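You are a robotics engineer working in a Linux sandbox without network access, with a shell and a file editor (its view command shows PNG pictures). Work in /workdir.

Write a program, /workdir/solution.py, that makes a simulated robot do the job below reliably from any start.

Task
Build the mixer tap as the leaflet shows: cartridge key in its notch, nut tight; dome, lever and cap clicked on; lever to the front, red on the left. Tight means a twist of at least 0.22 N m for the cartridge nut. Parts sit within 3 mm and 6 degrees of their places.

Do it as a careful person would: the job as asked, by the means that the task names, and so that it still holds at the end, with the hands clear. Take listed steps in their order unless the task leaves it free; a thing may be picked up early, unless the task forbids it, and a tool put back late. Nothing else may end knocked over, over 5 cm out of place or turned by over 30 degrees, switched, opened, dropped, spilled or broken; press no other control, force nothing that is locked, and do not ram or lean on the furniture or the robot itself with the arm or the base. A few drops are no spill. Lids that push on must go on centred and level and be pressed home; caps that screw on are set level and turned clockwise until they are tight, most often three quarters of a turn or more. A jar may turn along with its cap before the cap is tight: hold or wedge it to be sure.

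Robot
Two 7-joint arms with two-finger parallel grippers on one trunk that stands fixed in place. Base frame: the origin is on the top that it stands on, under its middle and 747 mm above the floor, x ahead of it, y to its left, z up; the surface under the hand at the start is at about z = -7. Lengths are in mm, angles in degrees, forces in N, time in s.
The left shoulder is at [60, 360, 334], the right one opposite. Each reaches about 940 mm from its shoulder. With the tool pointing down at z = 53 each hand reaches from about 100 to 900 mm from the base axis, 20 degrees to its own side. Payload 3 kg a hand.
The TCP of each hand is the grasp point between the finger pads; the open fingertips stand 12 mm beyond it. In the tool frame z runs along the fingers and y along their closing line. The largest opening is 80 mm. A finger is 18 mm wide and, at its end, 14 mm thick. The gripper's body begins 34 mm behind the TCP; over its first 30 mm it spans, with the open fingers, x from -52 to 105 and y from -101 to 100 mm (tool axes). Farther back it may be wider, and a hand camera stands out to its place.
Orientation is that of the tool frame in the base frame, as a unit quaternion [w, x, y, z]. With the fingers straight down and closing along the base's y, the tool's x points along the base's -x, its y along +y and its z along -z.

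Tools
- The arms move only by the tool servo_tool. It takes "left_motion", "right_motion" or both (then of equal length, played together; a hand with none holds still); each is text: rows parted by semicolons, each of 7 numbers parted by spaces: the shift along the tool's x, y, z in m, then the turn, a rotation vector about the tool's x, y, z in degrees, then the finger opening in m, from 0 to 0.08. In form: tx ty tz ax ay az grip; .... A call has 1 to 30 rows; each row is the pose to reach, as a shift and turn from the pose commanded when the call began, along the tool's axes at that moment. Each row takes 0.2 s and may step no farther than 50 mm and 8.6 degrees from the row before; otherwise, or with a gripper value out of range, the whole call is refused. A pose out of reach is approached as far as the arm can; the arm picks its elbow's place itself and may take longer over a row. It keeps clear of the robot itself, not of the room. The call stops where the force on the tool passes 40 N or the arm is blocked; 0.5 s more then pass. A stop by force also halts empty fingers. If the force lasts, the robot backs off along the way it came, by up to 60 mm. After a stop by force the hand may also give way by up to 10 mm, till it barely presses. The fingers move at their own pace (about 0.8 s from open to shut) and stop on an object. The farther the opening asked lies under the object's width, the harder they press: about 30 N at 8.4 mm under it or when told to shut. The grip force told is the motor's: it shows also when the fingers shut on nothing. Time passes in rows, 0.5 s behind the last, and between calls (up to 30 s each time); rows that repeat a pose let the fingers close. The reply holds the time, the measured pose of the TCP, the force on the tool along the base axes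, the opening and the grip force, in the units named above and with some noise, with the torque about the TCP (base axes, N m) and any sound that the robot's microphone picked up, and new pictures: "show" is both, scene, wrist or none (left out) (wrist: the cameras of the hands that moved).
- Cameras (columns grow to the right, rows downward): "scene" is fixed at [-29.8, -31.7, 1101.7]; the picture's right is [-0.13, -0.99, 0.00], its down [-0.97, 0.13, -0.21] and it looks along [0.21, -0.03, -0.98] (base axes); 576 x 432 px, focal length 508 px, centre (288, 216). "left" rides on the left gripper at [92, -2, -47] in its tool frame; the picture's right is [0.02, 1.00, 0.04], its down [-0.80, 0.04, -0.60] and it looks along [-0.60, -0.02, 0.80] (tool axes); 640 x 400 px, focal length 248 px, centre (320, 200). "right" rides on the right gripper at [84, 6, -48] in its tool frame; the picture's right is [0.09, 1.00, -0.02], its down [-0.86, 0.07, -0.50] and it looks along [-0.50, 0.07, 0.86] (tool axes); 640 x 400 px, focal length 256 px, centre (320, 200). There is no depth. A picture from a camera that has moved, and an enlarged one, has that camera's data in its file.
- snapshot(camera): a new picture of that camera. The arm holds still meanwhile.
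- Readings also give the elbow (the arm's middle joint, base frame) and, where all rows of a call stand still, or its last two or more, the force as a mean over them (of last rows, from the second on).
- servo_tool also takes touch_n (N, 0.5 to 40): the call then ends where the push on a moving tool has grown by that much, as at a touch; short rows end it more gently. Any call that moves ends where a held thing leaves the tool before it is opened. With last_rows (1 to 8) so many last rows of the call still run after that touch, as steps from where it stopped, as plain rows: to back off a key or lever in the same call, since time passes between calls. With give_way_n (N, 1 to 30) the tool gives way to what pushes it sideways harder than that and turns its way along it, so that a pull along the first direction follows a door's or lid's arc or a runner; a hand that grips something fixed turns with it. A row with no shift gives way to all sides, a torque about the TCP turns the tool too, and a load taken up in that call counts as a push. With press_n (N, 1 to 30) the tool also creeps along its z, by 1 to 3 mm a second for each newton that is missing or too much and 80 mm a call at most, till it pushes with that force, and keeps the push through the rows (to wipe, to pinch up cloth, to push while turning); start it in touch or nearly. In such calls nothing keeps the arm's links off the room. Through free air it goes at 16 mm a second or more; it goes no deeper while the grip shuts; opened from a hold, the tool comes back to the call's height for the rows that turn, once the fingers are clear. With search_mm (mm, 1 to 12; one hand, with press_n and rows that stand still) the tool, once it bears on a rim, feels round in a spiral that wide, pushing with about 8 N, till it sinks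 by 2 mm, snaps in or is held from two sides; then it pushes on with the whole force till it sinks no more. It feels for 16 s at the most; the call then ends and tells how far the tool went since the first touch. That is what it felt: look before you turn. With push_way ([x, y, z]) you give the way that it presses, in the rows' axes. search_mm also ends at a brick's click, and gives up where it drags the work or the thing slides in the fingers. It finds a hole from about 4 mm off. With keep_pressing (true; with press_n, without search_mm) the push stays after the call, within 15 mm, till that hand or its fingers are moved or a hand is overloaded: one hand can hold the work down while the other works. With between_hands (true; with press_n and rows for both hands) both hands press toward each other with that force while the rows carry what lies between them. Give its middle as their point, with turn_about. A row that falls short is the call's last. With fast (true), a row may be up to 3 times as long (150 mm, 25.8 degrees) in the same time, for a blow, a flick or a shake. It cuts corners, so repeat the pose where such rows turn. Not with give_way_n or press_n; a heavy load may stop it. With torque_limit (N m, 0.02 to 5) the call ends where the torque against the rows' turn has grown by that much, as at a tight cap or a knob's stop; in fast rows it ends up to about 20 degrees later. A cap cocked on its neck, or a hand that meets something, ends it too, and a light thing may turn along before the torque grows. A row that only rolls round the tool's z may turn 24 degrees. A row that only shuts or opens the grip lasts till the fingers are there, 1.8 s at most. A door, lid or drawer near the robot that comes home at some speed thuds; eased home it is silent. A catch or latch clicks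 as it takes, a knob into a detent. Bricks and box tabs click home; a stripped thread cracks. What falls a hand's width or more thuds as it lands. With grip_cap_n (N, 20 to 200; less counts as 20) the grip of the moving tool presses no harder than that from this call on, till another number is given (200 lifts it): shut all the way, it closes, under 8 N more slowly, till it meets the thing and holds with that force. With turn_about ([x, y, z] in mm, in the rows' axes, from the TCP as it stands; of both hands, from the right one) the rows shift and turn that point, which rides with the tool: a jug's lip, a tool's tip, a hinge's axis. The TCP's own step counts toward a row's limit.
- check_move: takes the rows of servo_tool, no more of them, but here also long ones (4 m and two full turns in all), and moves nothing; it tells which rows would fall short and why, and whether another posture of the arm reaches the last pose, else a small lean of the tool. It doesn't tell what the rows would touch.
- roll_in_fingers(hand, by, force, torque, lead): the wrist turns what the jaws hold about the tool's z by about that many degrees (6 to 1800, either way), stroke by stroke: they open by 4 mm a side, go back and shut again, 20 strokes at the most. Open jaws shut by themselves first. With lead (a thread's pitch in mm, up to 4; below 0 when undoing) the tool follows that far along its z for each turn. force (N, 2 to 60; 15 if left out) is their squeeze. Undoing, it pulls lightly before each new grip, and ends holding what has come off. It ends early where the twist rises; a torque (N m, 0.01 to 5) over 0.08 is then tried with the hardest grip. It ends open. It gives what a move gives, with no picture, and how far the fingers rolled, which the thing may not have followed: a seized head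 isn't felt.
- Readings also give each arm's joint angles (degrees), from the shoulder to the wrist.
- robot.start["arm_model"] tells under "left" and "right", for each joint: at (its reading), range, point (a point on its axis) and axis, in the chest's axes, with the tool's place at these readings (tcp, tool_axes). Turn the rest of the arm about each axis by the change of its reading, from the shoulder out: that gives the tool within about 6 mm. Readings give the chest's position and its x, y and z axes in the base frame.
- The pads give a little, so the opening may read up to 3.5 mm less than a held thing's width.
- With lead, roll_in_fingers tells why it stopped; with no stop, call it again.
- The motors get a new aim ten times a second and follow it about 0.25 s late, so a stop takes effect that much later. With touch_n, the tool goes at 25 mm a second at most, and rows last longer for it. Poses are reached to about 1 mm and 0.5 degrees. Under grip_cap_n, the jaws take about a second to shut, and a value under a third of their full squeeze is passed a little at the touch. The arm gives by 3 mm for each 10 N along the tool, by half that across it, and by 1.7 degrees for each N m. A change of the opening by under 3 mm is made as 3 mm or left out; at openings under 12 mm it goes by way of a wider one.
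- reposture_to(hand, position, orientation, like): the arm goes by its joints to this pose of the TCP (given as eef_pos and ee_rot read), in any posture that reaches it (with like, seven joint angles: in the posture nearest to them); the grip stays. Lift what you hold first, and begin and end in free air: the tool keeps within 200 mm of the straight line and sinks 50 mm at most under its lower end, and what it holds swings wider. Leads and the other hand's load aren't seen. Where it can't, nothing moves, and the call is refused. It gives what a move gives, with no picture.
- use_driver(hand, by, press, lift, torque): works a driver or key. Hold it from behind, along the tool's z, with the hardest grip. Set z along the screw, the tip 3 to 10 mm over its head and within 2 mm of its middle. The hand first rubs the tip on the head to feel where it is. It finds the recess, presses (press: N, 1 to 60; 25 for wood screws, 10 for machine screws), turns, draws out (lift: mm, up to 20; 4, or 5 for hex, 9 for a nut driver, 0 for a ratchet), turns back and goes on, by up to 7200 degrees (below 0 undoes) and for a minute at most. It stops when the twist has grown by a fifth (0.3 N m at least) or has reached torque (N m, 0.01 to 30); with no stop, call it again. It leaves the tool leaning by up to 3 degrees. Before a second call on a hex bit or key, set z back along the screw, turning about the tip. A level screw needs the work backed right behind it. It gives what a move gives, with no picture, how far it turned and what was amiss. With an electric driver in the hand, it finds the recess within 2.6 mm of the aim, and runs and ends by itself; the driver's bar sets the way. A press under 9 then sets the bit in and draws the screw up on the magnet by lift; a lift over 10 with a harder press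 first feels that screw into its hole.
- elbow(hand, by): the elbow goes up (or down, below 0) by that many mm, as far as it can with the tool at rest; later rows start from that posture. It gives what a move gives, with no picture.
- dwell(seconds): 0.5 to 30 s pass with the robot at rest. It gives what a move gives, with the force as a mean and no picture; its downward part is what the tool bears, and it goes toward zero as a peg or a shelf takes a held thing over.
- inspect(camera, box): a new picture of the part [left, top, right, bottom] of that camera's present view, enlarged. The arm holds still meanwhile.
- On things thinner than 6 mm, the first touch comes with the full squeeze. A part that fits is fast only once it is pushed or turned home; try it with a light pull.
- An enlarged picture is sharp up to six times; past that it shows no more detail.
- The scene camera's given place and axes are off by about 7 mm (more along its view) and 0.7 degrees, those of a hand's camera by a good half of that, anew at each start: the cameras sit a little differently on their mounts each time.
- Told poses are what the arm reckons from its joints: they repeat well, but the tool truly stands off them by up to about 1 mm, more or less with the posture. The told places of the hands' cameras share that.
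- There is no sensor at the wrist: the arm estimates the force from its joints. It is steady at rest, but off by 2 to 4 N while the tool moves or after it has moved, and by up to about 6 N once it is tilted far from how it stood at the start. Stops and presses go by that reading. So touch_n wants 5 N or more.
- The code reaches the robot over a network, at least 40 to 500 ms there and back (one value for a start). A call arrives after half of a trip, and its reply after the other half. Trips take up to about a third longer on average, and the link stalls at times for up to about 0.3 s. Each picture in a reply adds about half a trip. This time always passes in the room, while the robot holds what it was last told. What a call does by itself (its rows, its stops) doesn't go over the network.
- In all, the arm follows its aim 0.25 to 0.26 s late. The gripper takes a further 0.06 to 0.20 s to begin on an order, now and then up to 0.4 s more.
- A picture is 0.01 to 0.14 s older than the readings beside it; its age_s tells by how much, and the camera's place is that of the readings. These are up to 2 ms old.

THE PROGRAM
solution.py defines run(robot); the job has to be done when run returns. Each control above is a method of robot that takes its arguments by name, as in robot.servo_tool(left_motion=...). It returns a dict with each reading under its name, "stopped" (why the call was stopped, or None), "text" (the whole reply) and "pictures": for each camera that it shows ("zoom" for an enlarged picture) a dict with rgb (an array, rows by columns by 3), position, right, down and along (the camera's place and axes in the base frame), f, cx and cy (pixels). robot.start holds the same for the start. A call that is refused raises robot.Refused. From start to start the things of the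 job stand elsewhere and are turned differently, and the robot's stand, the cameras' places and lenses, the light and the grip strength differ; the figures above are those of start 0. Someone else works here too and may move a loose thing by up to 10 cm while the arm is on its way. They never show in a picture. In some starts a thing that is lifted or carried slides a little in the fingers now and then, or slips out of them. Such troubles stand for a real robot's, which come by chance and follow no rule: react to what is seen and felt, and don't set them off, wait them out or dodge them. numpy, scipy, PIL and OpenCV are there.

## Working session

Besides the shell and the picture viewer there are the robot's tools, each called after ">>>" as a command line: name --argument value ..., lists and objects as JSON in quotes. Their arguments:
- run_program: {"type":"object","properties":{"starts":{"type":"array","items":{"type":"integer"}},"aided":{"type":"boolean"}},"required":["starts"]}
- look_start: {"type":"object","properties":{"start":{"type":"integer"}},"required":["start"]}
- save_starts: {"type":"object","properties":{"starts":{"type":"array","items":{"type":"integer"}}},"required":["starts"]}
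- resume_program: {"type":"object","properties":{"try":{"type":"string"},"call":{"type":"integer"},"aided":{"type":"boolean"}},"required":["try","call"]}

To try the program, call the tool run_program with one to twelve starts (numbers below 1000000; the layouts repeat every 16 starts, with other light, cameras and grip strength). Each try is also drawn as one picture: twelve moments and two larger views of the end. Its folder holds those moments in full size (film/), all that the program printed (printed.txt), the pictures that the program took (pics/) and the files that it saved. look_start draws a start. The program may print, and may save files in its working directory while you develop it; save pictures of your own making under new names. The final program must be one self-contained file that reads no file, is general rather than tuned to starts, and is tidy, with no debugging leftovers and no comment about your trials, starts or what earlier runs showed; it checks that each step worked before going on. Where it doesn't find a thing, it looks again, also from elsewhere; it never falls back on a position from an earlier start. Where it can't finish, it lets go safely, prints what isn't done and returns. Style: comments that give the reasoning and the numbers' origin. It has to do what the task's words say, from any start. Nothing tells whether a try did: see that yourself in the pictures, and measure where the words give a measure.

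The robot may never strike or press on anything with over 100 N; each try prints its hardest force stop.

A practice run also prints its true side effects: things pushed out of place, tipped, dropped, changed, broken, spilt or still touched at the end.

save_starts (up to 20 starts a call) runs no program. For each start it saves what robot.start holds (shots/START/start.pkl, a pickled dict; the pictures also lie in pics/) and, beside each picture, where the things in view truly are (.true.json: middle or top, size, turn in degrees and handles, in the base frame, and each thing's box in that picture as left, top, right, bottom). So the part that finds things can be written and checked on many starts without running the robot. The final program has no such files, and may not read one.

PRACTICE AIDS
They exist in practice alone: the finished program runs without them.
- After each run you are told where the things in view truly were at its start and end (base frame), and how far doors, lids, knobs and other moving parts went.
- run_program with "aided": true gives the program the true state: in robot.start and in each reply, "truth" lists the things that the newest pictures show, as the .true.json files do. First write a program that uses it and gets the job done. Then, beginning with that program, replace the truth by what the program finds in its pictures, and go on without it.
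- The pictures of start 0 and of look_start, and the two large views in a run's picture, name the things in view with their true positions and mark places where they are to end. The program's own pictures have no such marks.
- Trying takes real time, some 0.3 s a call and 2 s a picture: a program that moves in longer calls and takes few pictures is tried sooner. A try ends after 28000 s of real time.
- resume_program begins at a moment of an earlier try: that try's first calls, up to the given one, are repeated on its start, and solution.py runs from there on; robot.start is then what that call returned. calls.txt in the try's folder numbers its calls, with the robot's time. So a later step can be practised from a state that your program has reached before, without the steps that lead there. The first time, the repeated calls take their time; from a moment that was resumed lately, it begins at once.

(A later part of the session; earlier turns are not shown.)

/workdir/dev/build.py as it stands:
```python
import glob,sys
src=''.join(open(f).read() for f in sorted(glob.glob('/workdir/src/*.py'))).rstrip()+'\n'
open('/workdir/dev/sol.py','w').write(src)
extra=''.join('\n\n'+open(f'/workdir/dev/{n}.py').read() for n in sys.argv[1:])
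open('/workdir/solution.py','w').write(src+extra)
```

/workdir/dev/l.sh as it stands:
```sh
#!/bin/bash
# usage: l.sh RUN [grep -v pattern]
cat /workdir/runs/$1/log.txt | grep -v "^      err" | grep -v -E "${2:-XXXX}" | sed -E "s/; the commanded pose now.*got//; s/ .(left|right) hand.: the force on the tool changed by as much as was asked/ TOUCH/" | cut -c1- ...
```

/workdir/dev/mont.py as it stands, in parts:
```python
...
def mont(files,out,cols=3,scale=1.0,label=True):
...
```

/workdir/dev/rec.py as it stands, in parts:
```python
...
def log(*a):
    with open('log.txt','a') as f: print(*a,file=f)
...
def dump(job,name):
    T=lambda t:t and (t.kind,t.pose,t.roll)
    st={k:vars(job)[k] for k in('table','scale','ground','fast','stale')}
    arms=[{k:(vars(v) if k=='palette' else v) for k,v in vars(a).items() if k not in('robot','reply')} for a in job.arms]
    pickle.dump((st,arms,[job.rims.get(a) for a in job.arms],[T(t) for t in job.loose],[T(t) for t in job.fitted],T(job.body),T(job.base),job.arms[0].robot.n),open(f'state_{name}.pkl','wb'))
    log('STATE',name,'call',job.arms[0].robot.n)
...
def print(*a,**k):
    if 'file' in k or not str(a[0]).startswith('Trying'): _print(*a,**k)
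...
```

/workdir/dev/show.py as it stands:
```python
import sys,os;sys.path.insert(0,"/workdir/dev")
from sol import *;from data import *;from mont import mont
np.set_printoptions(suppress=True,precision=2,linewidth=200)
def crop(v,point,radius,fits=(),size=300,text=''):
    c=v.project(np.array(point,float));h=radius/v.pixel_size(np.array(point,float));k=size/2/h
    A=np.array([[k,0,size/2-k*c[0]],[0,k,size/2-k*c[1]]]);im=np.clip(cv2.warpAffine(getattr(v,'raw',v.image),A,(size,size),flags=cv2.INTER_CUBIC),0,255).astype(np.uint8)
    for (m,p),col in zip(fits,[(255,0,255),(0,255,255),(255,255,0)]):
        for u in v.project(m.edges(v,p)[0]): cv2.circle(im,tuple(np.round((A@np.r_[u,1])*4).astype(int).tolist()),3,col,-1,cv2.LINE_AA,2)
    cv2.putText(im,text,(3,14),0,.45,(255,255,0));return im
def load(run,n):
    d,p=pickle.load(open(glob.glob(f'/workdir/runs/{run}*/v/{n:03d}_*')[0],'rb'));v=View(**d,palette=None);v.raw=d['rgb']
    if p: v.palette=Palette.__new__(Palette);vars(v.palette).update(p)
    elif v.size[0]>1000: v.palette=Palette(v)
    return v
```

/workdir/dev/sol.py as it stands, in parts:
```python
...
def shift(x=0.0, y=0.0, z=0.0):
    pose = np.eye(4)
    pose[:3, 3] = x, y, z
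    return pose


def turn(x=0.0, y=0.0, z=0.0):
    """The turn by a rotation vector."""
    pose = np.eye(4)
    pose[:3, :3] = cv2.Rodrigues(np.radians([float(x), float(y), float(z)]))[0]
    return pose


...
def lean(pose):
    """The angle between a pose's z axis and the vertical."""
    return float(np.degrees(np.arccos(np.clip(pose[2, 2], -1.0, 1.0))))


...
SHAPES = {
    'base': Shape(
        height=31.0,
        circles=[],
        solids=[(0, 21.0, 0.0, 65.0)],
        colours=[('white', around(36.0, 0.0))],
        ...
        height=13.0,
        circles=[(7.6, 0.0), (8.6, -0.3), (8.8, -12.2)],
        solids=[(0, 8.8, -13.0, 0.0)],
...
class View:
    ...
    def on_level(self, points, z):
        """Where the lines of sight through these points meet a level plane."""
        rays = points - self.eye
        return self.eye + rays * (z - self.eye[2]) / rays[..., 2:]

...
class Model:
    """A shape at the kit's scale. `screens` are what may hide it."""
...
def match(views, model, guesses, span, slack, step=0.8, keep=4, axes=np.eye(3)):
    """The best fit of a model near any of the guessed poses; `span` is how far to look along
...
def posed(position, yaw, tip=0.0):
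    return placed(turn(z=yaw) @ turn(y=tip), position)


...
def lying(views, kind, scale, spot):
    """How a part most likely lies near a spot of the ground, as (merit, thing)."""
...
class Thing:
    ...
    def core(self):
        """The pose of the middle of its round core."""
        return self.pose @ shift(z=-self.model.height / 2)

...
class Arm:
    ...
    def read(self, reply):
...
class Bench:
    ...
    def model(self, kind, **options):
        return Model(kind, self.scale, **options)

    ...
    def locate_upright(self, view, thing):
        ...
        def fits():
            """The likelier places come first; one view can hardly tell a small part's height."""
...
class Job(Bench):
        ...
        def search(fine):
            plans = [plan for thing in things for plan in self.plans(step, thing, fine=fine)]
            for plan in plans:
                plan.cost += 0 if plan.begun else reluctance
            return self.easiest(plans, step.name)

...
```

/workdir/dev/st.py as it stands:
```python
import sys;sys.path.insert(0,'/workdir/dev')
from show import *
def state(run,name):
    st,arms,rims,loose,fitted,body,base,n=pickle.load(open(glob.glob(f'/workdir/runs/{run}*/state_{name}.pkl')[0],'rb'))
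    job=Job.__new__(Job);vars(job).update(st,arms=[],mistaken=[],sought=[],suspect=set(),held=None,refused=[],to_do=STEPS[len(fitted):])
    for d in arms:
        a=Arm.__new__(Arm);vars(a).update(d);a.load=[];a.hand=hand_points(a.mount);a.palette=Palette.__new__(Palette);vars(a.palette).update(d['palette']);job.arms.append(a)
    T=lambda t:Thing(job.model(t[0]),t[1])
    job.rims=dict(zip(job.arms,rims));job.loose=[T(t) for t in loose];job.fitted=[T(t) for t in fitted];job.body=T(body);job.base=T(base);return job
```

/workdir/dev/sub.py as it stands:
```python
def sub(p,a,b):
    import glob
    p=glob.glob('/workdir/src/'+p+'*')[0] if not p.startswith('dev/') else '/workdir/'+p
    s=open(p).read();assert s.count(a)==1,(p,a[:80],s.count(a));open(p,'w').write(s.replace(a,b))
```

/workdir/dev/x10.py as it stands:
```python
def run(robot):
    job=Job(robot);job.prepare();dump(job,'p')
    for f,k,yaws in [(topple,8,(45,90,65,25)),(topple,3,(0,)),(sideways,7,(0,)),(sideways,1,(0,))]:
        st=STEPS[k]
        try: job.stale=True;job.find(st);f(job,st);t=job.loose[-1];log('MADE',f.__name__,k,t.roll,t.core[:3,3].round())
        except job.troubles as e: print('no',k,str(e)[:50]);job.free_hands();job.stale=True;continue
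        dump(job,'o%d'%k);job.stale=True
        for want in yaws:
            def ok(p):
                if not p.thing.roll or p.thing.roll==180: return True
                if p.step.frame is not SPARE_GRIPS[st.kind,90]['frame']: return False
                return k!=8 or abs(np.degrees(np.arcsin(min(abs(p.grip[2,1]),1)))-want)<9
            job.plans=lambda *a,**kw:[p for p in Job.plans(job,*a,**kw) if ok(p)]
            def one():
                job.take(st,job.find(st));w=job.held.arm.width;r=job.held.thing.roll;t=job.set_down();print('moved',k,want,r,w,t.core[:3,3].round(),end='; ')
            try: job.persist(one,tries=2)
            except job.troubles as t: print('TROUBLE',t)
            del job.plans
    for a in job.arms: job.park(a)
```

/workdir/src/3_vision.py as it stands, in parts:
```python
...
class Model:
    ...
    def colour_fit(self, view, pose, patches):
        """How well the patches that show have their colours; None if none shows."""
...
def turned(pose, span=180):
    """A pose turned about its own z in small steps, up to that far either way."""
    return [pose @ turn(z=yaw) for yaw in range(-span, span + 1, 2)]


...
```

>>> run_program --starts '[20,23]' --aided true

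```text
start 20: the program ran to its end; ended at 699 s after 440 calls; force stops 0; side effects: none; picture: runs/063_start20/film.png
truly, at the start (base frame, mm): glide ring middle [254.0, 324.0, 19.0], turned 95.0 degrees; swivel spout middle [189.0, 147.0, 22.0], turned 10.0 degrees; glide ring middle [264.0, 256.0, 19.0], turned 96.0 degrees; mixer cartridge middle [208.0, -196.0, 30.0], turned 70.0 degrees; heat stop ring middle [275.0, 192.0, 20.0], turned 99.0 degrees; cartridge nut middle [273.0, -11.0, 8.0], turned -143.0 degrees; dome cover middle [382.0, -224.0, 13.0], turned -60.0 degrees; mixer lever middle [323.0, -89.0, 16.0], turned -7.0 degrees; red and blue index cap middle [250.0, 54.0, 6.0], turned -109.0 degrees; leaflet middle [636.0, 32.0, 132.0], turned -68.0 degrees; tap grease carton middle [571.0, 615.0, 20.0], turned -129.0 degrees; tap parts board middle [312.0, 265.0, 15.0], turned -81.0 degrees
truly, at the end (base frame, mm): glide ring middle [254.0, 324.0, 19.0], turned 95.0 degrees; swivel spout middle [189.0, 147.0, 22.0], turned 10.0 degrees; glide ring middle [264.0, 256.0, 19.0], turned 96.0 degrees; mixer cartridge middle [424.0, -402.0, 15.0], turned -90.0 degrees; heat stop ring middle [275.0, 192.0, 20.0], turned 99.0 degrees; cartridge nut middle [273.0, -11.0, 8.0], turned -143.0 degrees; dome cover middle [382.0, -224.0, 13.0], turned -60.0 degrees; mixer lever middle [222.0, -163.0, 16.0], turned 0.0 degrees; red and blue index cap middle [243.0, 43.0, 6.0], turned -125.0 degrees
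no 8 the red and blue cap is not between the fingers
moved 3 0 90 60.4 [ 411. -400.   17.]; moved 7 0 -90 26.2 [ 250. -160.   23.]; no 1 no hand gets at the spout

start 23: the program ran to its end; ended at 780 s after 524 calls; force stops 0; side effects: none; picture: runs/063_start23/film.png
truly, at the start (base frame, mm): glide ring middle [257.0, 355.0, 16.0], turned -76.0 degrees; swivel spout middle [442.0, 228.0, 18.0], turned -23.0 degrees; glide ring middle [273.0, 284.0, 16.0], turned -84.0 degrees; mixer cartridge middle [116.0, 13.0, 26.0], turned -77.0 degrees; heat stop ring middle [292.0, 216.0, 17.0], turned -76.0 degrees; cartridge nut middle [428.0, -11.0, 3.0], turned 63.0 degrees; dome cover middle [370.0, -434.0, 8.0], turned -116.0 degrees; mixer lever middle [187.0, -68.0, 11.0], turned 165.0 degrees; red and blue index cap middle [222.0, -253.0, 1.0], turned -120.0 degrees; leaflet middle [622.0, -27.0, 127.0], turned -89.0 degrees; tap parts board middle [320.0, 297.0, 11.0], turned -76.0 degrees; tap grease carton middle [707.0, 555.0, 13.0], turned -136.0 degrees
truly, at the end (base frame, mm): glide ring middle [257.0, 355.0, 16.0], turned -76.0 degrees; swivel spout middle [478.0, 387.0, 14.0], turned -90.0 degrees; glide ring middle [273.0, 284.0, 16.0], turned -84.0 degrees; mixer cartridge middle [381.0, -210.0, 13.0], turned 46.0 degrees; heat stop ring middle [292.0, 216.0, 17.0], turned -76.0 degrees; cartridge nut middle [428.0, -11.0, 3.0], turned 63.0 degrees; dome cover middle [370.0, -434.0, 8.0], turned -116.0 degrees; mixer lever middle [221.0, -124.0, 11.0], turned 0.0 degrees; red and blue index cap middle [228.0, -250.0, 1.0], turned -114.0 degrees
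no 8 the red and blue cap is not between the fingers
moved 3 0 90 63.3 [ 371. -201.   12.]; moved 7 0 -90 27.3 [ 250. -120.   18.]; no 1 the left hand was held up (out of reach)
```

```bash
cd /workdir && for s in 20 23; do echo == $s; W=170 dev/l.sh 063_start$s "^ #|   view|FIND|err |LYING|TAP|STATE"; done; grep -B8 -m1 "TROUBLE\|MADE" runs/063_start23/log.txt | head -0; awk '/^PLAN/{c++} c==1' runs/063_start23/log.txt | grep -v "err " | head -9 | cut -c1-200
```

```text
== 20
LOCATE cap v17 [250.1 54.6 13.3|y72.4 l0.0] -> [251.3 56.0 17.3|y70.6 l2.3] 1.0 True
PLAN left 90 [251.5 56.2 23.5|y-125.6 l47.7] rel [0.0 0.0 6.2|y163.8 l50.0] ASIDE
TROUBLE the red and blue cap is not between the fingers
LOCATE cartridge v20 [210.1 -196.1 33.0|y161.4 l0.0] -> [209.5 -196.1 33.2|y160.8 l0.2] 0.88 True
PLAN right 60 [209.5 -196.0 47.9|y-5.5 l49.8] rel [0.0 0.0 14.7|y-166.3 l50.0] ASIDE
MADE topple 3 90 [ 457. -429.   16.]
LOCATE cartridge v23 [445.3 -415.0 17.5|y45.8 l88.4] -> [444.7 -415.0 17.3|y-168.7 l89.8] 0 True
PLAN right 100 [445.0 -416.8 18.0|y11.3 l0.8] rel [0.0 0.6 -1.8|y116.6 l90.0] ASIDE
HOLD cartridge v24 [-5.  -1.   3.2] [ 0.7 27.9  2. ] 0.34 w 60.4
SETDOWN cartridge [426.8 -399.9 17.2|y-82.8 l89.7]
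LOCATE lever v27 [327.6 -57.7 26.7|y-96.6 l0.0] -> [327.3 -57.8 26.5|y-96.6 l0.6] 0.75 True
PLAN right 102 [327.3 -57.7 18.7|y99.5 l9.5] rel [0.0 0.0 -7.8|y-163.9 l10.0] ASIDE
OVER left 0 rel [58.7 -4.7 -0.7|y90.0 l83.6] giver [0.4 0.3 -7.9|y-163.9 l9.9] [0.75]
REFUSED table 1
HOLD lever v28 [-3.3 -9.2 -0.3] [ 0.1 31.1  0.1] 0.35 w 6.6
SETDOWN lever [290.5 -133.4 21.1|y-179.9 l90.0]
MADE sideways 7 -90 [ 291. -121.   21.]
LOCATE lever v31 [289.8 -127.7 23.5|y-83.0 l89.5] -> [286.9 -130.5 22.7|y-77.9 l88.6] 0 True
PLAN left 100 [283.7 -118.2 37.7|y3.6 l9.6] rel [0.0 -14.8 -12.8|y116.6 l90.0] ASIDE
HOLD lever v32 [-3.5 13.3 -2.7] [ 0.4 27.1  0.1] 0.15 w 26.2
SETDOWN lever [250.1 -172.9 23.2|y-89.2 l89.9]
TROUBLE no hand gets at the spout
== 23
LOCATE cap v17 [223.1 -253.3 7.4|y69.9 l0.0] -> [220.8 -254.4 13.9|y61.1 l2.3] 0.97 True
PLAN right 60 [220.6 -254.6 19.8|y29.7 l47.7] rel [0.0 0.0 5.9|y-31.4 l50.0] ASIDE
TROUBLE the red and blue cap is not between the fingers
LOCATE cartridge v20 [114.6 12.1 28.0|y14.2 l0.0] -> [113.7 11.7 28.3|y13.4 l0.1] 0.95 True
PLAN right 60 [113.7 11.7 43.1|y29.7 l50.1] rel [0.0 0.0 14.8|y16.3 l50.0] ASIDE
MADE topple 3 90 [ 343. -185.   15.]
LOCATE cartridge v23 [355.2 -194.6 11.8|y65.8 l87.6] -> [356.8 -194.0 11.9|y66.1 l89.7] 0 True
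PLAN left 100 [355.1 -193.3 12.0|y-113.9 l0.6] rel [0.0 0.1 -1.9|y116.6 l90.0] ASIDE
HOLD cartridge v24 [-3.7 -0.7  2.6] [ 0.3 23.4  0.9] 0.36 w 63.3
SETDOWN cartridge [382.7 -212.4 11.9|y-80.1 l89.9]
REFUSED lever 2
LOCATE lever v27 [178.7 -99.3 21.4|y74.8 l0.0] -> [177.7 -99.9 21.6|y75.4 l0.5] 0.77 True
PLAN right 278 [174.3 -101.8 11.8|y29.7 l0.5] rel [-2.8 2.9 -9.8|y-45.7 l0.0] ASIDE
OVER left 0 rel [61.4 -4.3 -0.7|y90.0 l83.6] giver [-3.1 3.1 -9.6|y-45.8 l0.2] [0.77]
HOLD lever v28 [ -4.3 -10.   -2.3] [-0.1 30.7  0.5] 0.29 w 6.9
SETDOWN lever [250.0 -133.6 15.5|y-89.2 l89.9]
MADE sideways 7 -90 [ 250. -120.   16.]
LOCATE lever v31 [250.2 -131.8 21.1|y-77.2 l88.7] -> [246.9 -131.1 18.8|y-175.9 l88.6] 0 True
PLAN left 100 [244.9 -117.5 33.4|y4.0 l4.3] rel [0.0 -15.0 -13.4|y116.6 l90.0] ASIDE
HOLD lever v32 [ 6.9 14.1  7.1] [ 1.2 26.7 -0.8] 0.08 w 27.3
SETDOWN lever [250.4 -133.6 18.4|y-179.8 l90.0]
LOCATE spout v35 [455.8 263.2 47.1|y-113.6 l14.7] -> [461.4 275.6 34.9|y-109.8 l13.0] 0.75 True
LOCATE spout v36 [461.4 275.6 34.9|y-109.8 l13.0] -> [461.3 275.9 34.7|y-110.1 l13.2] 0.74 True
PLAN left 111 [460.0 282.6 26.9|y-66.0 l11.0] rel [-3.9 -3.9 -8.7|y45.0 l10.0] ASIDE
OVER right 0 rel [79.2 1.8 3.0|y-90.0 l74.8] giver [-3.8 -4.5 -8.5|y44.8 l10.0] [0.74]
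TROUBLE the left hand was held up (out of reach)
HOLD spout v37 [-3.2 29.1  2.5] [-0.2 32.7  0.2] 0.16 w 18.9
SETDOWN spout [471.9 440.0 21.9|y179.1 l89.9]
PLAN right 60 [220.6 -254.6 19.8|y29.7 l47.7] rel [0.0 0.0 5.9|y-31.4 l50.0] ASIDE
 #129 s r 3  [223.1,-253.6,73.7] w26.1 F[2,1,0] T[-0.13,0.19,0.36] q[43,10,-10,158,4,62,-1] 
 #130 s r 9 {'touch_n': 8} [220.2,-255.1,33.2] w26.1 F[2,1,2] T[-0.03,0.15,0.36] q[46,17,-12,158,8,53,-4] 
 #131 s r 5 {'touch_n': 8} [220.3,-254.4,20.5] w26.1 F[1,0,1] T[0.02,0.3,0.29] q[45,20,-11,157,8,51,-5] 
 #132 s r 3  [220.3,-254.5,20.4] w0.0 F[1,0,0] T[0.19,0.22,0.23] q[45,20,-11,157,8,51,-5] 
TROUBLE the red and blue cap is not between the fingers
 #133 s r 3  [220.3,-254.5,20.4] w9.9 F[2,0,0] T[0.19,0.22,0.23] q[45,20,-11,157,9,51,-5] 
 #134 s r 6  [220.1,-255.0,64.7] w9.9 F[1,0,0] T[0.05,0.25,0.22] q[46,10,-13,160,5,58,-2] 
 #135 check_move r 11   every row is in reach
```

```bash
cd /workdir && cat > /tmp/t2.py <<'EOF'
from st import *
import sol
ims=[]
for run,p in (('063_start20',(250.1,54.6,13.3)),('063_start23',(223.1,-253.3,7.4))):
    job=state(run,'p');v=load(run,17);th=[t for t in job.loose if t.kind=='cap'][0]
    old=sol.match;fits=[]
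    def m(*a,**k):
        r=old(*a,**k);print('  ',r[0][:3,3],round(lean(r[0]),1),round(r[1],2));fits.append((a[1],r[0]));return r
    sol.match=m;print(job.table,job.scale,job.table+th.model.height);job.locate_upright(v,th);sol.match=old
    ims+=[crop(v,th.pose[:3,3],13,[f],400) for f in fits[:2]]
mont(ims,'/workdir/dev/m.png',4,0.8)
EOF
python3 dev/build.py; dev/py /tmp/t2.py; python3 - <<'EOF'
import re,glob
out=[]
for f in sorted(glob.glob('/workdir/runs/0[456]*/log.txt')):
    for m in re.finditer(r'LOCATE cap v\d+ \[(\S+) (\S+) (\S+)\|.*?\] -> \[(\S+) (\S+) (\S+)\|y\S+ l(\S+)\] (\S+) (\w+)',open(f).read()):
        if float(m[7])<20: out.append('%s:%.1f/%s'%(f.split('/')[-2].replace('start',''),float(m[6])-float(m[3]),m[8]))
print(' '.join(out))
EOF
```

```text
1.028705099981778 0.9461977880711945 13.329276344907306
   [251.12  55.59  13.41] 1.2 0.77
-5.476695375187802 0.9900387028580665 7.393807761967063
   [ 221.67 -253.95    7.46] 0.8 0.7
040_128:-0.5/0.87 040_128:0.3/0.82 040_130:-1.9/0.89 040_130:1.2/0.97 040_131:0.0/0.88 040_133:-0.1/0.79 040_133:1.0/0.86 040_134:0.0/0.88 040_138:0.3/0.87 040_138:0.3/0.83 040_139:-1.2/0.85 040_139:-1.8/0.79 040_143:0.1/0.93 041_144:-0.4/0.86 041_144:-0.4/0.92 041_144:0.0/0.88 041_144:-9.2/0.85 041_147:0.1/0.9 041_151:0.4/0.78 041_154:0.0/0.9 041_154:0.5/0.89 041_155:-0.1/0.83 041_155:-0.1/0.8 041_159:0.3/0.89 042_20:0.0/0.02 042_20:0.0/0.02 042_20:0.0/0.01 042_20:0.0/0.02 042_21:0.3/0.82 042_21:1.5/0.86 042_21:1.7/0.88 042_25:-0.5/0.87 042_29:0.0/0.4 042_29:0.0/0.38 042_29:0.0/0.38 042_29:0.0/0.35 043_160:0.1/0.85 043_160:0.0/0.88 043_161:0.1/0.8 043_161:0.8/0.81 043_162:-0.3/0.87 043_162:0.0/0.92 043_163:0.0/0.83 043_164:0.1/0.9 043_164:-0.1/0.84 043_165:-0.4/0.86 043_165:1.0/0.85 043_166:-0.2/0.88 043_166:0.1/0.9 043_166:0.1/0.85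 043_166:0.7/0.82 043_167:-10.4/0.85 043_168:-0.1/0.85 043_169:-1.8/0.87 043_170:0.0/0.88 043_171:-1.2/0.78 044_20:0.1/0.89 044_23:0.1/0.88 054_20:0.4/0.8 054_23:0.2/0.86 054_23:-0.5/0 054_25:-0.1/0.89 054_25:-2.1/0 054_29:-0.2/0.84 054_29:12.7/0.91 054_29:-0.3/0.86 055_17:0.4/0.72 055_17:-12.3/0.72 055_17:0.5/0.88 055_22:-3.2/0.84 055_30:2.0/0.93 056_172:-0.1/0.85 056_173:-0.2/0.85 057_17:0.1/0.75 057_17:0.4/0.88 057_25:0.1/0.72 058_21:-0.1/0.91 058_21:0.3/0.79 058_28:-0.2/0.8 059_174:-0.1/0.78 059_175:-1.1/0.85 059_176:0.0/0.87 059_176:-0.4/0.87 059_177:-0.1/0.88 059_177:-0.2/0.86 059_177:-22.9/0.86 059_177:0.0/0.9 059_178:-4.5/0.9 059_178:0.0/0.83 059_179:-27.3/0.86 059_179:-0.6/0.85 059_180:-0.2/0.86 059_180:0.6/0.92 059_181:-9.9/0.85 059_181:2.2/0.91 059_182:-0.3/0.81 059_182:0.2/0.85 059_183:-11.4/0.82 059_183:0.3/0.85 059_184:-0.1/0.82 059_185:-0.3/0.87 059_185:0.0/0.83 059_185:0.0/0.86 059_185:-0.1/0.87 061_186:0.2/0.88 061_186:-0.1/0.81 061_187:-0.2/0.89 061_187:0.1/0.84 061_188:-1.0/0.84 061_189:-0.2/0.86 063_20:4.0/1.0 063_23:6.5/0.97
```

View /workdir/dev/m.png

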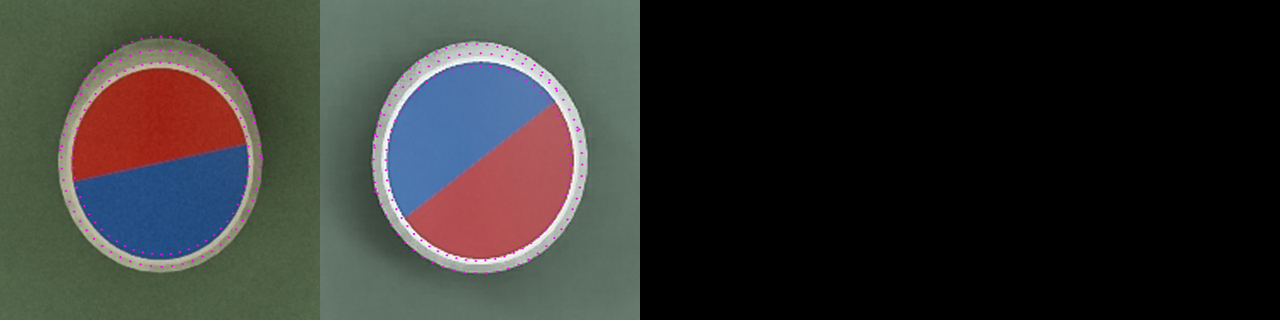

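```bash
cd /workdir && python3 - <<'EOF'
import re,glob,numpy as np
np.set_printoptions(suppress=True,precision=2)
txt={f:open(f).read() for f in glob.glob('/workdir/runs/059*/log.txt')+glob.glob('/workdir/runs/061*/log.txt')+glob.glob('/workdir/runs/043*/log.txt')}
for kind in 'ring spout cartridge nut stop dome lever cap'.split():
    H=[];J=0;G=[]
    for t in txt.values():
        for seg in t.split('PLAN')[1:]:
            m=re.search(r'HOLD %s v\d+ \[(.*?)\] \[(.*?)\] (\S+) w (\S+)'%kind,seg)
            if m: H.append([*map(float,m[1].split()),*map(float,m[2].split()),float(m[3])])
            J+= ('JIGGLE '+kind) in seg
        g=re.findall(r'GAUGE %s v\d+ \[(.*?)\]'%kind,t)
        if g: G.append([*map(float,g[-1].split())])
    H=np.array(H);print(kind,len(H),'hold med',np.median(H,0),'iqr',np.subtract(*np.percentile(H,[75,25],0))[[0,2,4]],'jig',J,'gauge',np.median(G,0))
EOF
cat > /tmp/t3.py <<'EOF'
from st import *
import sol,re
data=[]
for d in sorted(glob.glob('/workdir/runs/059*')+glob.glob('/workdir/runs/061*')+glob.glob('/workdir/runs/063*')):
    run=d.split('/')[-1];job=state(run,'p' if '063' in run else 0)
    for m in re.finditer(r'LOCATE cap v(\d+) \[.*?\] -> \[(\S+) (\S+) (\S+)\|y(\S+) l(\S+)\] (\S+) True',open(d+'/log.txt').read()):
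        p=np.array([float(m[i]) for i in (2,3,4)])
        if float(m[6])<10 and float(m[7])>.75 and (abs(p[2]-job.table-13*job.scale)<3 or '063' in run):
            v=load(run,int(m[1]));data.append((run,v,job.scale,job.table,v.on_level(p,job.table+13*job.scale),float(m[5])))
print(len(data))
# radial profile of the top face and width of outline at table level
rows=[]
for run,v,s,tb,p,yaw in data:
    m=Model('cap',s,round_only=True)
    best=[]
    for k in np.arange(.98,1.08,.01):
        mm=Model('cap',s*k,round_only=True);q=v.on_level(p,tb+mm.height)
        best.append(match([v],mm,[posed(q,yaw)],(1,1,0),(3,3,.2,1,1,0),1,4)[1])
    rows.append(best)
print(np.mean(rows,0));print([round(.98+.01*np.argmax(r),2) for r in rows])
pickle.dump([(r,int(0)) for r,*_ in data],open('/tmp/capdata.pkl','wb'))
EOF
dev/py /tmp/t3.py | sed 's/np.float64//g'
```

```text
ring 56 hold med [ 0.1  -0.1   0.2   0.    0.    0.    0.79] iqr [0.42 0.4  0.3 ] jig 0 gauge [-0.35 -0.1   0.25]
spout 33 hold med [-0.3  -0.1   0.3   0.1  -0.3   0.    0.84] iqr [0.7 0.7 0.1] jig 2 gauge [-0.4 -0.1  1. ]
cartridge 34 hold med [ 0.55  0.   -0.2   0.   -0.1   0.    0.82] iqr [0.68 0.5  0.3 ] jig 7 gauge [0.2  0.2  0.45]
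nut 36 hold med [ 0.3  -0.1   0.3   0.    0.    0.    0.77] iqr [0.5 0.4 0.2] jig 1 gauge [-0.1  0.   0.2]
stop 28 hold med [ 0.4  0.   0.2  0.  -0.3  0.   0.8] iqr [0.5  0.62 0.2 ] jig 6 gauge [0.15 0.15 0.3 ]
dome 29 hold med [ 0.3   0.1   0.1   0.   -0.1   0.    0.83] iqr [0.3 0.5 0.3] jig 4 gauge [-0.1   0.    0.45]
lever 28 hold med [0.25 0.05 0.2  0.   0.8  0.   0.77] iqr [0.62 0.5  0.43] jig 3 gauge [0.3  0.15 0.4 ]
cap 41 hold med [-0.2   0.1   0.6   0.    0.9   0.    0.83] iqr [0.4 0.6 0.9] jig 9 gauge [0.3 0.1 0.3]
33
[0.74 0.83 0.85 0.81 0.75 0.71 0.63 0.55 0.5  0.47 0.45]
[(0.99), (1.0), (0.99), (1.0), (0.99), (1.0), (1.0), (1.0), (1.0), (1.01), (1.01), (1.0), (1.0), (1.0), (0.99), (1.0), (0.99), (0.99), (0.99), (0.99), (0.99), (0.99), (0.99), (1.01), (1.0), (1.0), (1.0), (0.99), (1.0), (1.0), (0.99), (1.03), (1.04)]
```

```bash
cd /workdir && sed -i '/^# radial/,$d' /tmp/t3.py && cat >> /tmp/t3.py <<'EOF'
S=sol.SHAPES['cap']
def score(c,rod=8.8,h=13.0):
    S.circles=c;S.rods=[((0,0,-1.5),(0,0,-11.5),rod)];S.solids=[(0,max(rod,8.8),-h,0.0)];S.height=h
    out=[];dz=[]
    for run,v,s,tb,p,yaw in data[::2]+data[-2:]:
        mm=Model('cap',s,round_only=True);q=v.on_level(p,tb+mm.height)
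        a,sh=match([v],mm,[posed(q,yaw)],(1,1,0),(3,3,.2,1,1,0),1,3);out.append(sh)
        b,_=match([v],mm,[a],(5,5,7),(5,5,7,5,5,0),1.25,8);dz.append(b[2,3]-a[2,3])
    return '%.2f'%np.mean(out[:-2]),np.round(out[-2:],2),'dz %.1f +- %.1f'%(np.median(dz[:-2]),np.std(dz[:-2])),np.round(dz[-2:],1)
print('old',*score([(7.6,0),(8.6,-.3),(8.8,-12.2)]))
for r in (7.6,7.75,7.9):
    for c in ((8.6,-.3),(8.8,-.7),(8.9,-.7)):
        print(r,c,*score([(r,0),c,(max(c[0],8.8),-12.2)],max(c[0],8.8)))
EOF
dev/py /tmp/t3.py; sed -n '/^class Model/,/def colour_fit/p' src/3_vision.py
```

```text
33
old 0.83 [0.87 0.65] dz -0.1 +- 1.6 [3.8 6.4]
7.6 (8.6, -0.3) 0.83 [0.87 0.65] dz -0.1 +- 1.6 [3.8 6.4]
7.6 (8.8, -0.7) 0.90 [0.97 0.89] dz -0.3 +- 0.6 [1.8 2.1]
7.6 (8.9, -0.7) 0.85 [0.99 0.91] dz -0.9 +- 0.6 [-0.3  1.2]
7.75 (8.6, -0.3) 0.84 [0.81 0.76] dz -0.8 +- 1.6 [3.2 5.5]
7.75 (8.8, -0.7) 0.90 [0.97 0.89] dz -1.0 +- 0.9 [1.4 2.3]
7.75 (8.9, -0.7) 0.88 [0.98 0.91] dz -1.7 +- 0.9 [0.4 1.6]
7.9 (8.6, -0.3) 0.80 [0.81 0.8 ] dz -1.7 +- 1.7 [3.  5.2]
7.9 (8.8, -0.7) 0.87 [0.98 0.82] dz -0.7 +- 1.2 [0.7 3.6]
7.9 (8.9, -0.7) 0.81 [0.99 0.97] dz -2.0 +- 1.0 [-0.6  0.8]
class Model:
    """A shape at the kit's scale. `screens` are what may hide it."""

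    def __init__(self, kind, scale, screens=(), round_only=False, fallen=False):
        shape = SHAPES[kind]
        if fallen:
            shape = replace(shape, **{name: getattr(shape, name) + more
                                      for name, more in shape.fallen.items()})
        self.kind, self.shape, self.scale = kind, shape, scale
        self.screens, self.round_only = screens, round_only
        self.height = scale * self.shape.height
        self.radius = scale * max(solid[1] for solid in self.shape.solids)
        self.reach = max([self.radius] + [scale * (ball[0] + r) for ball, r in self.shape.limb])

    def world(self, pose, points):
        return apply(pose, self.scale * np.asarray(points, float))

    def rims(self):
        """Points round its core, in its own frame."""
        return self.scale * np.vstack([around(outer, z) for _, outer, *ends in self.shape.solids
                                       for z in ends])

    def hull(self):
        """Points round its core, and then round its limb."""
        ball = np.r_[around(1, 0, 4), np.eye(3), -np.eye(3)]
        return np.vstack([self.rims] + [self.scale * (middle + radius * ball)
                                        for middle, radius in self.shape.limb])

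    def crest(self, pose):
        """Points on what faces up. Everywhere else chrome mirrors the green of the top."""
        up = pose[2, :3]
        points = [middle + (radius - 2) * up * (0, 1, 0) for middle, radius in self.shape.limb]
        for inner, outer, bottom, top in self.shape.solids:
            if abs(up[2]) > 0.7:
                points.append(around((inner + outer) / 2, top if up[2] > 0 else bottom))
            else:
                points += [around(outer, z, 5, heading(up) - 50, heading(up) + 50)
                           for z in (bottom + 2, top - 2)]
        return self.world(pose, np.vstack(points))

    def halo(self, pose, view):
        """Points just outside of its outline."""
        ring = around(np.hypot(self.radius, self.height / 2) + 4, 0)
        points = [apply(placed(view.camera, apply(pose, (0, 0, -self.height / 2))), ring)]
        aside = unit(np.cross(pose[:3, 0], view.eye - pose[:3, 3]))
        return np.vstack(points + [self.world(pose, middle) + side * (radius + 6) * aside
                                   for middle, radius in self.shape.limb for side in (1, -1)])

    def hides(self, pose, eye, points):
        local, eye = (apply(inverse(pose), p) / self.scale for p in (points, eye))
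        steps = np.r_[0:12:1.0, 12:70:2.0]
        way = local[:, None] + unit(eye - local)[:, None] * steps[:, None]
        radius, z = np.hypot(way[..., 0], way[..., 1]), way[..., 2]
        hidden = np.zeros(len(points), bool)
        for inner, outer, bottom, top in self.shape.solids:
            hidden |= np.any((radius > inner + 0.4 * (inner > 0)) & (radius < outer - 0.2)
                             & (z > bottom + 0.1) & (z < top - 0.5), axis=1)
        return hidden

    def visible(self, view, pose, points):
        seen = view.shows(points) & ~self.hides(pose, view.eye, points)
        for screen in self.screens:
            seen &= ~screen.hides(view.eye, points)
        return seen

    def straight_edges(self, view, pose):
        """Points and tangents, in the shape's frame, of its lines and of its rods' outlines."""
        eye = apply(inverse(pose), view.eye) / self.scale
        lines = [] if self.round_only else list(self.shape.lines)
        for a, b, radius in self.shape.rods:
            if not (self.round_only and a[0]):
                aside = radius * unit(np.cross(np.subtract(b, a), eye - a))
                lines += [(a + aside, b + aside), (a - aside, b - aside)]
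        return along_lines(lines, 1.5)

    def edges(self, view, pose):
        """Points and tangents of the edges that this view shows."""
        points, tangents = ([part] for part in self.straight_edges(view, pose))
        for radius, z, *x in self.shape.circles:
            points.append(apply(shift(*x), around(radius, z, 60)))
            tangents.append(around(1.0, 0.0, 60, 90, 450))
        points = self.world(pose, np.vstack(points))
        seen = self.visible(view, pose, points)
        return points[seen], np.vstack(tangents)[seen] @ pose[:3, :3].T

    def colour_fit(self, view, pose, patches):
```

```bash
cd /workdir && cat > /tmp/e3.py <<'EOF'
from sub import sub
sub('2','(7.6, 0.0), (8.6, -0.3), (8.8, -12.2)','(7.6, 0.0), (8.8, -0.7), (8.8, -12.2)')
sub('dev/x10.py',"(topple,3,(0,)),(sideways,7,(0,)),","")
sub('dev/x10.py',"job.stale=True;continue","job.stale=True")
EOF
dev/py /tmp/e3.py; python3 dev/build.py rec x7 x10 guard
```

```text
(no output)
```

>>> run_program --starts '[23,25]' --aided true

```text
start 23: the program ran to its end; ended at 757 s after 489 calls; force stops 0; side effects: none; picture: runs/064_start23/film.png
truly, at the start (base frame, mm): glide ring middle [257.0, 355.0, 16.0], turned -76.0 degrees; swivel spout middle [442.0, 228.0, 18.0], turned -23.0 degrees; glide ring middle [273.0, 284.0, 16.0], turned -84.0 degrees; mixer cartridge middle [116.0, 13.0, 26.0], turned -77.0 degrees; heat stop ring middle [292.0, 216.0, 17.0], turned -76.0 degrees; cartridge nut middle [428.0, -11.0, 3.0], turned 63.0 degrees; dome cover middle [370.0, -434.0, 8.0], turned -116.0 degrees; mixer lever middle [187.0, -68.0, 11.0], turned 165.0 degrees; red and blue index cap middle [222.0, -253.0, 1.0], turned -120.0 degrees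; leaflet middle [622.0, -27.0, 127.0], turned -89.0 degrees; tap parts board middle [320.0, 297.0, 11.0], turned -76.0 degrees; tap grease carton middle [707.0, 555.0, 13.0], turned -136.0 degrees
truly, at the end (base frame, mm): glide ring middle [257.0, 355.0, 16.0], turned -76.0 degrees; swivel spout middle [423.0, -275.0, 14.0], turned 135.0 degrees; glide ring middle [273.0, 284.0, 16.0], turned -84.0 degrees; mixer cartridge middle [116.0, 13.0, 26.0], turned -77.0 degrees; heat stop ring middle [292.0, 216.0, 17.0], turned -76.0 degrees; cartridge nut middle [428.0, -11.0, 3.0], turned 63.0 degrees; dome cover middle [370.0, -434.0, 8.0], turned -116.0 degrees; mixer lever middle [187.0, -68.0, 11.0], turned 165.0 degrees; red and blue index cap middle [289.0, -200.0, 3.0], turned 45.0 degrees
moved 8 45 90 18.6 [ 290. -200.    3.]; moved 8 90 90 12.0 [ 290. -200.    2.]; moved 8 65 90 12.0 [ 290. -200.    3.]; moved 8 25 90 18.6 [ 290. -200.    3.]; no 1 the left hand was held up (out of reach)
moved 1 0 90 35.1 [ 450. -320.   21.];

start 25: the program ran to its end; ended at 784 s after 490 calls; force stops 0; side effects: none; picture: runs/064_start25/film.png
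truly, at the start (base frame, mm): glide ring middle [311.0, 337.0, 17.0], turned -74.0 degrees; swivel spout middle [405.0, 185.0, 24.0], turned -34.0 degrees; glide ring middle [311.0, 271.0, 17.0], turned -110.0 degrees; mixer cartridge middle [235.0, 119.0, 28.0], turned 119.0 degrees; heat stop ring middle [311.0, 208.0, 18.0], turned -77.0 degrees; cartridge nut middle [339.0, -212.0, 5.0], turned 29.0 degrees; dome cover middle [150.0, 51.0, 10.0], turned 44.0 degrees; mixer lever middle [256.0, -197.0, 13.0], turned -167.0 degrees; red and blue index cap middle [157.0, -239.0, 3.0], turned 32.0 degrees; leaflet middle [602.0, -3.0, 129.0], turned -97.0 degrees; tap grease carton middle [697.0, 441.0, 15.0], turned -161.0 degrees; tap parts board middle [355.0, 271.0, 12.0], turned -90.0 degrees
truly, at the end (base frame, mm): glide ring middle [311.0, 337.0, 17.0], turned -74.0 degrees; swivel spout middle [317.0, -386.0, 15.0], turned 61.0 degrees; glide ring middle [311.0, 271.0, 17.0], turned -110.0 degrees; mixer cartridge middle [235.0, 119.0, 28.0], turned 119.0 degrees; heat stop ring middle [311.0, 208.0, 18.0], turned -77.0 degrees; cartridge nut middle [339.0, -212.0, 5.0], turned 29.0 degrees; dome cover middle [150.0, 51.0, 10.0], turned 44.0 degrees; mixer lever middle [256.0, -197.0, 13.0], turned -167.0 degrees; red and blue index cap middle [449.0, -360.0, 5.0], turned 45.0 degrees
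moved 8 45 90 18.9 [ 410. -400.    6.]; moved 8 90 90 11.9 [ 410. -440.    5.]; moved 8 65 90 11.9 [ 450. -360.    5.]; moved 8 25 90 18.4 [ 450. -361.    5.]; no 1 the left hand was held up (out of reach)
TROUBLE the right hand was held up (stopped in row 3 (right hand): the held thing left the tool)
```

```bash
cd /workdir && for s in 23 25; do echo == $s; W=130 dev/l.sh 064_start$s "^ #|   view|FIND|err |LYING|TAP|STATE"; done
```

```text
== 23
LOCATE cap v17 [222.4 -253.4 7.4|y67.7 l0.0] -> [221.4 -254.2 7.8|y57.5 l0.7] 0.74 True
PLAN right 64 [221.4 -254.2 13.7|y29.7 l49.3] rel [0.0 0.0 5.9|y-27.8 l50.0] ASIDE
MADE topple 8 90 [ 279. -203.    5.]
LOCATE cap v20 [278.2 -204.3 3.1|y105.2 l86.0] -> [280.1 -203.7 3.1|y-75.6 l88.7] 0 True
PLAN left 100 [286.4 -202.1 7.6|y-30.3 l1.3] rel [0.0 4.6 -6.4|y90.0 l90.0] ASIDE
HOLD cap v21 [ 3.6  4.2 -1.5] [-0.  24.8  0.6] 0.29 w 18.6
SETDOWN cap [285.7 -204.9 3.0|y139.1 l89.9]
LOCATE cap v22 [285.7 -204.9 3.0|y139.1 l89.9] -> [296.3 -196.2 3.0|y137.7 l88.3] 0 True
PLAN left 100 [291.9 -201.0 7.4|y-45.3 l1.7] rel [0.0 4.6 -6.4|y90.0 l90.0] ASIDE
HOLD cap v23 [-1.6 -6.5 -6.8] [-0.  29.3 -0.1] 0.06 w 12.0
SETDOWN cap [295.0 -204.5 2.4|y44.8 l89.7]
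LOCATE cap v24 [295.0 -204.5 2.4|y44.8 l89.7] -> [286.6 -195.1 3.1|y45.1 l88.8] 0 True
PLAN left 100 [291.0 -199.6 7.8|y-165.3 l1.2] rel [0.0 4.6 -6.4|y-90.0 l90.0] ASIDE
HOLD cap v25 [4.9 5.1 0.6] [ 0.1 23.4 -0.7] 0.29 w 12.0
SETDOWN cap [290.2 -206.7 2.9|y-170.1 l89.8]
LOCATE cap v26 [290.2 -206.7 2.9|y-170.1 l89.8] -> [295.9 -195.6 3.1|y153.3 l88.7] 0 True
LOCATE cap v27 [295.9 -195.6 3.1|y153.3 l88.7] -> [295.7 -195.8 3.1|y152.5 l88.6] 0 True
PLAN left 100 [292.6 -201.6 7.5|y-90.3 l1.4] rel [0.0 4.6 -6.4|y90.0 l90.0] ASIDE
HOLD cap v28 [ 2.8 -2.1 -1.8] [ 0.1 24.7 -1.1] 0.32 w 18.6
SETDOWN cap [294.5 -204.7 3.1|y44.8 l89.9]
LOCATE spout v31 [459.7 274.0 33.4|y-111.0 l9.7] -> [461.2 275.8 35.0|y-110.1 l13.0] 0.79 True
PLAN left 111 [459.8 282.4 27.2|y-66.1 l10.9] rel [-3.9 -3.9 -8.7|y45.0 l10.0] ASIDE
OVER right 0 rel [79.1 1.8 3.0|y-90.0 l74.8] giver [-4.2 -3.7 -8.6|y45.0 l10.2] [0.79]
TROUBLE the left hand was held up (out of reach)
HOLD spout v32 [-3.8 30.  -5.1] [  0.4 -32.   -0.6] 0.19 w 18.9
SETDOWN spout [502.7 -347.8 21.8|y135.0 l90.0]
LOCATE spout v35 [330.8 350.7 19.4|y-177.9 l89.0] -> [330.8 350.7 19.4|y-177.9 l89.0] 0 LOST
TROUBLE the spout is not where it was seen
LOCATE spout v38 [496.6 -343.7 24.0|y135.4 l89.3] -> [498.2 -344.4 20.9|y134.5 l89.4] 0 True
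PLAN right 112 [485.6 -357.0 43.6|y-45.5 l0.7] rel [0.0 22.9 -17.6|y116.6 l90.0] ASIDE
HOLD spout v39 [  3.  -17.3   5.4] [ 0.5 25.4 -0.7] 0.09 w 35.1
SETDOWN spout [462.1 -307.7 21.1|y135.0 l89.8]
== 25
LOCATE cap v17 [157.9 -239.0 9.9|y-147.0 l0.0] -> [157.0 -240.3 9.9|y-143.8 l1.5] 0.73 True
PLAN right 94 [156.9 -240.4 15.9|y52.9 l48.6] rel [0.0 0.0 6.0|y-163.4 l50.0] ASIDE
REFUSED table 2
MADE topple 8 90 [ 367. -429.    7.]
LOCATE cap v20 [367.0 -442.4 5.6|y16.2 l79.7] -> [362.7 -428.4 5.6|y-163.2 l88.6] 0 True
PLAN right 116 [364.6 -434.6 11.2|y-37.1 l11.2] rel [0.0 5.7 -6.3|y16.7 l81.9] ASIDE
HOLD cap v21 [-2.5 -4.7 -1.6] [-0.1 30.3  0.1] 0.35 w 18.9
SETDOWN cap [414.1 -395.8 6.0|y-35.5 l89.8]
LOCATE cap v22 [414.1 -395.8 6.0|y-35.5 l89.8] -> [412.6 -395.9 5.6|y134.4 l89.2] 0 True
PLAN right 102 [408.1 -400.3 10.2|y-52.1 l0.8] rel [0.0 4.7 -6.3|y90.0 l90.0] ASIDE
HOLD cap v23 [ 4.3 -6.3  7.1] [-0.1 30.6  0.1] 0.02 w 11.9
SETDOWN cap [416.7 -440.3 5.4|y89.8 l90.0]
LOCATE cap v24 [416.7 -440.3 5.4|y89.8 l90.0] -> [402.6 -439.3 5.6|y-98.2 l89.3] 0 True
PLAN right 101 [408.9 -440.2 10.3|y-67.1 l0.7] rel [0.0 4.7 -6.3|y90.0 l90.0] ASIDE
HOLD cap v25 [ 2.5  4.9 -1.2] [-0.2 24.4  2. ] 0.3 w 11.9
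SETDOWN cap [456.4 -360.1 5.5|y90.3 l89.8]
LOCATE cap v26 [456.4 -360.1 5.5|y90.3 l89.8] -> [456.4 -356.8 5.6|y120.1 l89.1] 0 True
LOCATE cap v27 [456.4 -356.8 5.6|y120.1 l89.1] -> [444.3 -363.8 5.6|y-58.5 l88.9] 0 True
PLAN right 100 [449.8 -360.5 10.2|y52.8 l1.1] rel [0.0 4.7 -6.3|y90.0 l90.0] ASIDE
HOLD cap v28 [ 4.3 -1.5 -2.7] [ 0.   5.2 -0.8] 0.39 w 18.4
SETDOWN cap [454.8 -365.0 5.3|y-120.0 l89.9]
LOCATE spout v31 [432.6 225.8 43.6|y-122.4 l17.1] -> [431.5 225.8 45.4|y-121.5 l17.1] 0.75 True
PLAN left 117 [431.9 232.8 38.3|y-78.3 l14.4] rel [-3.9 -3.9 -8.3|y45.0 l10.0] ASIDE
OVER right 0 rel [77.7 2.0 2.9|y-90.0 l74.8] giver [-3.8 -4.4 -7.5|y44.8 l9.9] [0.75]
TROUBLE the left hand was held up (out of reach)
HOLD spout v32 [-3.3 29.5 -5.1] [  0.2 -30.4  -0.6] 0.16 w 18.5
SETDOWN spout [347.6 -440.4 22.6|y90.0 l90.0]
LOCATE spout v35 [348.1 -437.9 25.3|y-0.1 l90.0] -> [348.1 -437.9 25.3|y-0.1 l90.0] 0 LOST
TROUBLE the spout is not where it was seen
LOCATE spout v38 [345.2 -431.2 34.2|y91.2 l87.7] -> [347.2 -439.4 23.1|y-25.0 l89.2] 0 True
PLAN right 146 [330.2 -438.5 47.7|y-90.6 l38.3] rel [0.0 24.4 -17.3|y40.0 l90.0] ASIDE
TROUBLE the right hand was held up (stopped in row 3 (right hand): the held thing left the tool)
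```

```bash
cd /workdir && python3 dev/build.py && sed -n '/def colour_fit/,/^$/p' src/3_vision.py && grep -n "def turned" -A4 src/*.py && cat > /tmp/t4.py <<'EOF'
from st import *
import re
ims=[]
for run in ('064_start23','064_start25'):
    job=state(run,'p')
    for m in re.finditer(r'LOCATE cap v(\d+) \[.*?\] -> \[(\S+) (\S+) (\S+)\|y(\S+) l(\S+)\]',open(f'/workdir/runs/{run}/log.txt').read()):
        if float(m[6])<50: continue
        v=load(run,int(m[1]));merit,t=lying([v],'cap',job.scale,np.array([float(m[2]),float(m[3]),job.table]));model,pose=t.model,t.pose
        near,far=sorted((pose,pose@shift(z=-model.height)@turn(y=180)),key=lambda p:np.linalg.norm(v.eye-p[:3,3]))
        c=max(model.colour_fit(v,g,model.shape.marks) or 0 for g in turned(near)[::10])
        ims.append(crop(v,t.core[:3,3],16,[],200,'%d %.2f %.2f'%(t.roll,merit,c)))
mont(ims,'/workdir/dev/m.png',5,1)
EOF
dev/py /tmp/t4.py
```

```text
    def colour_fit(self, view, pose, patches):
        """How well the patches that show have their colours; None if none shows."""
        rates = []
        for name, points in patches:
            points = self.world(pose, points)
            seen = self.visible(view, pose, points)
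            if seen.any():
                rates.append(view.colour(name, points[seen]).mean())
        return float(np.prod(0.2 + 0.8 * np.array(rates))) if rates else None

src/3_vision.py:365:def turned(pose, span=180):
src/3_vision.py-366-    """A pose turned about its own z in small steps, up to that far either way."""
src/3_vision.py-367-    return [pose @ turn(z=yaw) for yaw in range(-span, span + 1, 2)]
src/3_vision.py-368-
src/3_vision.py-369-
```

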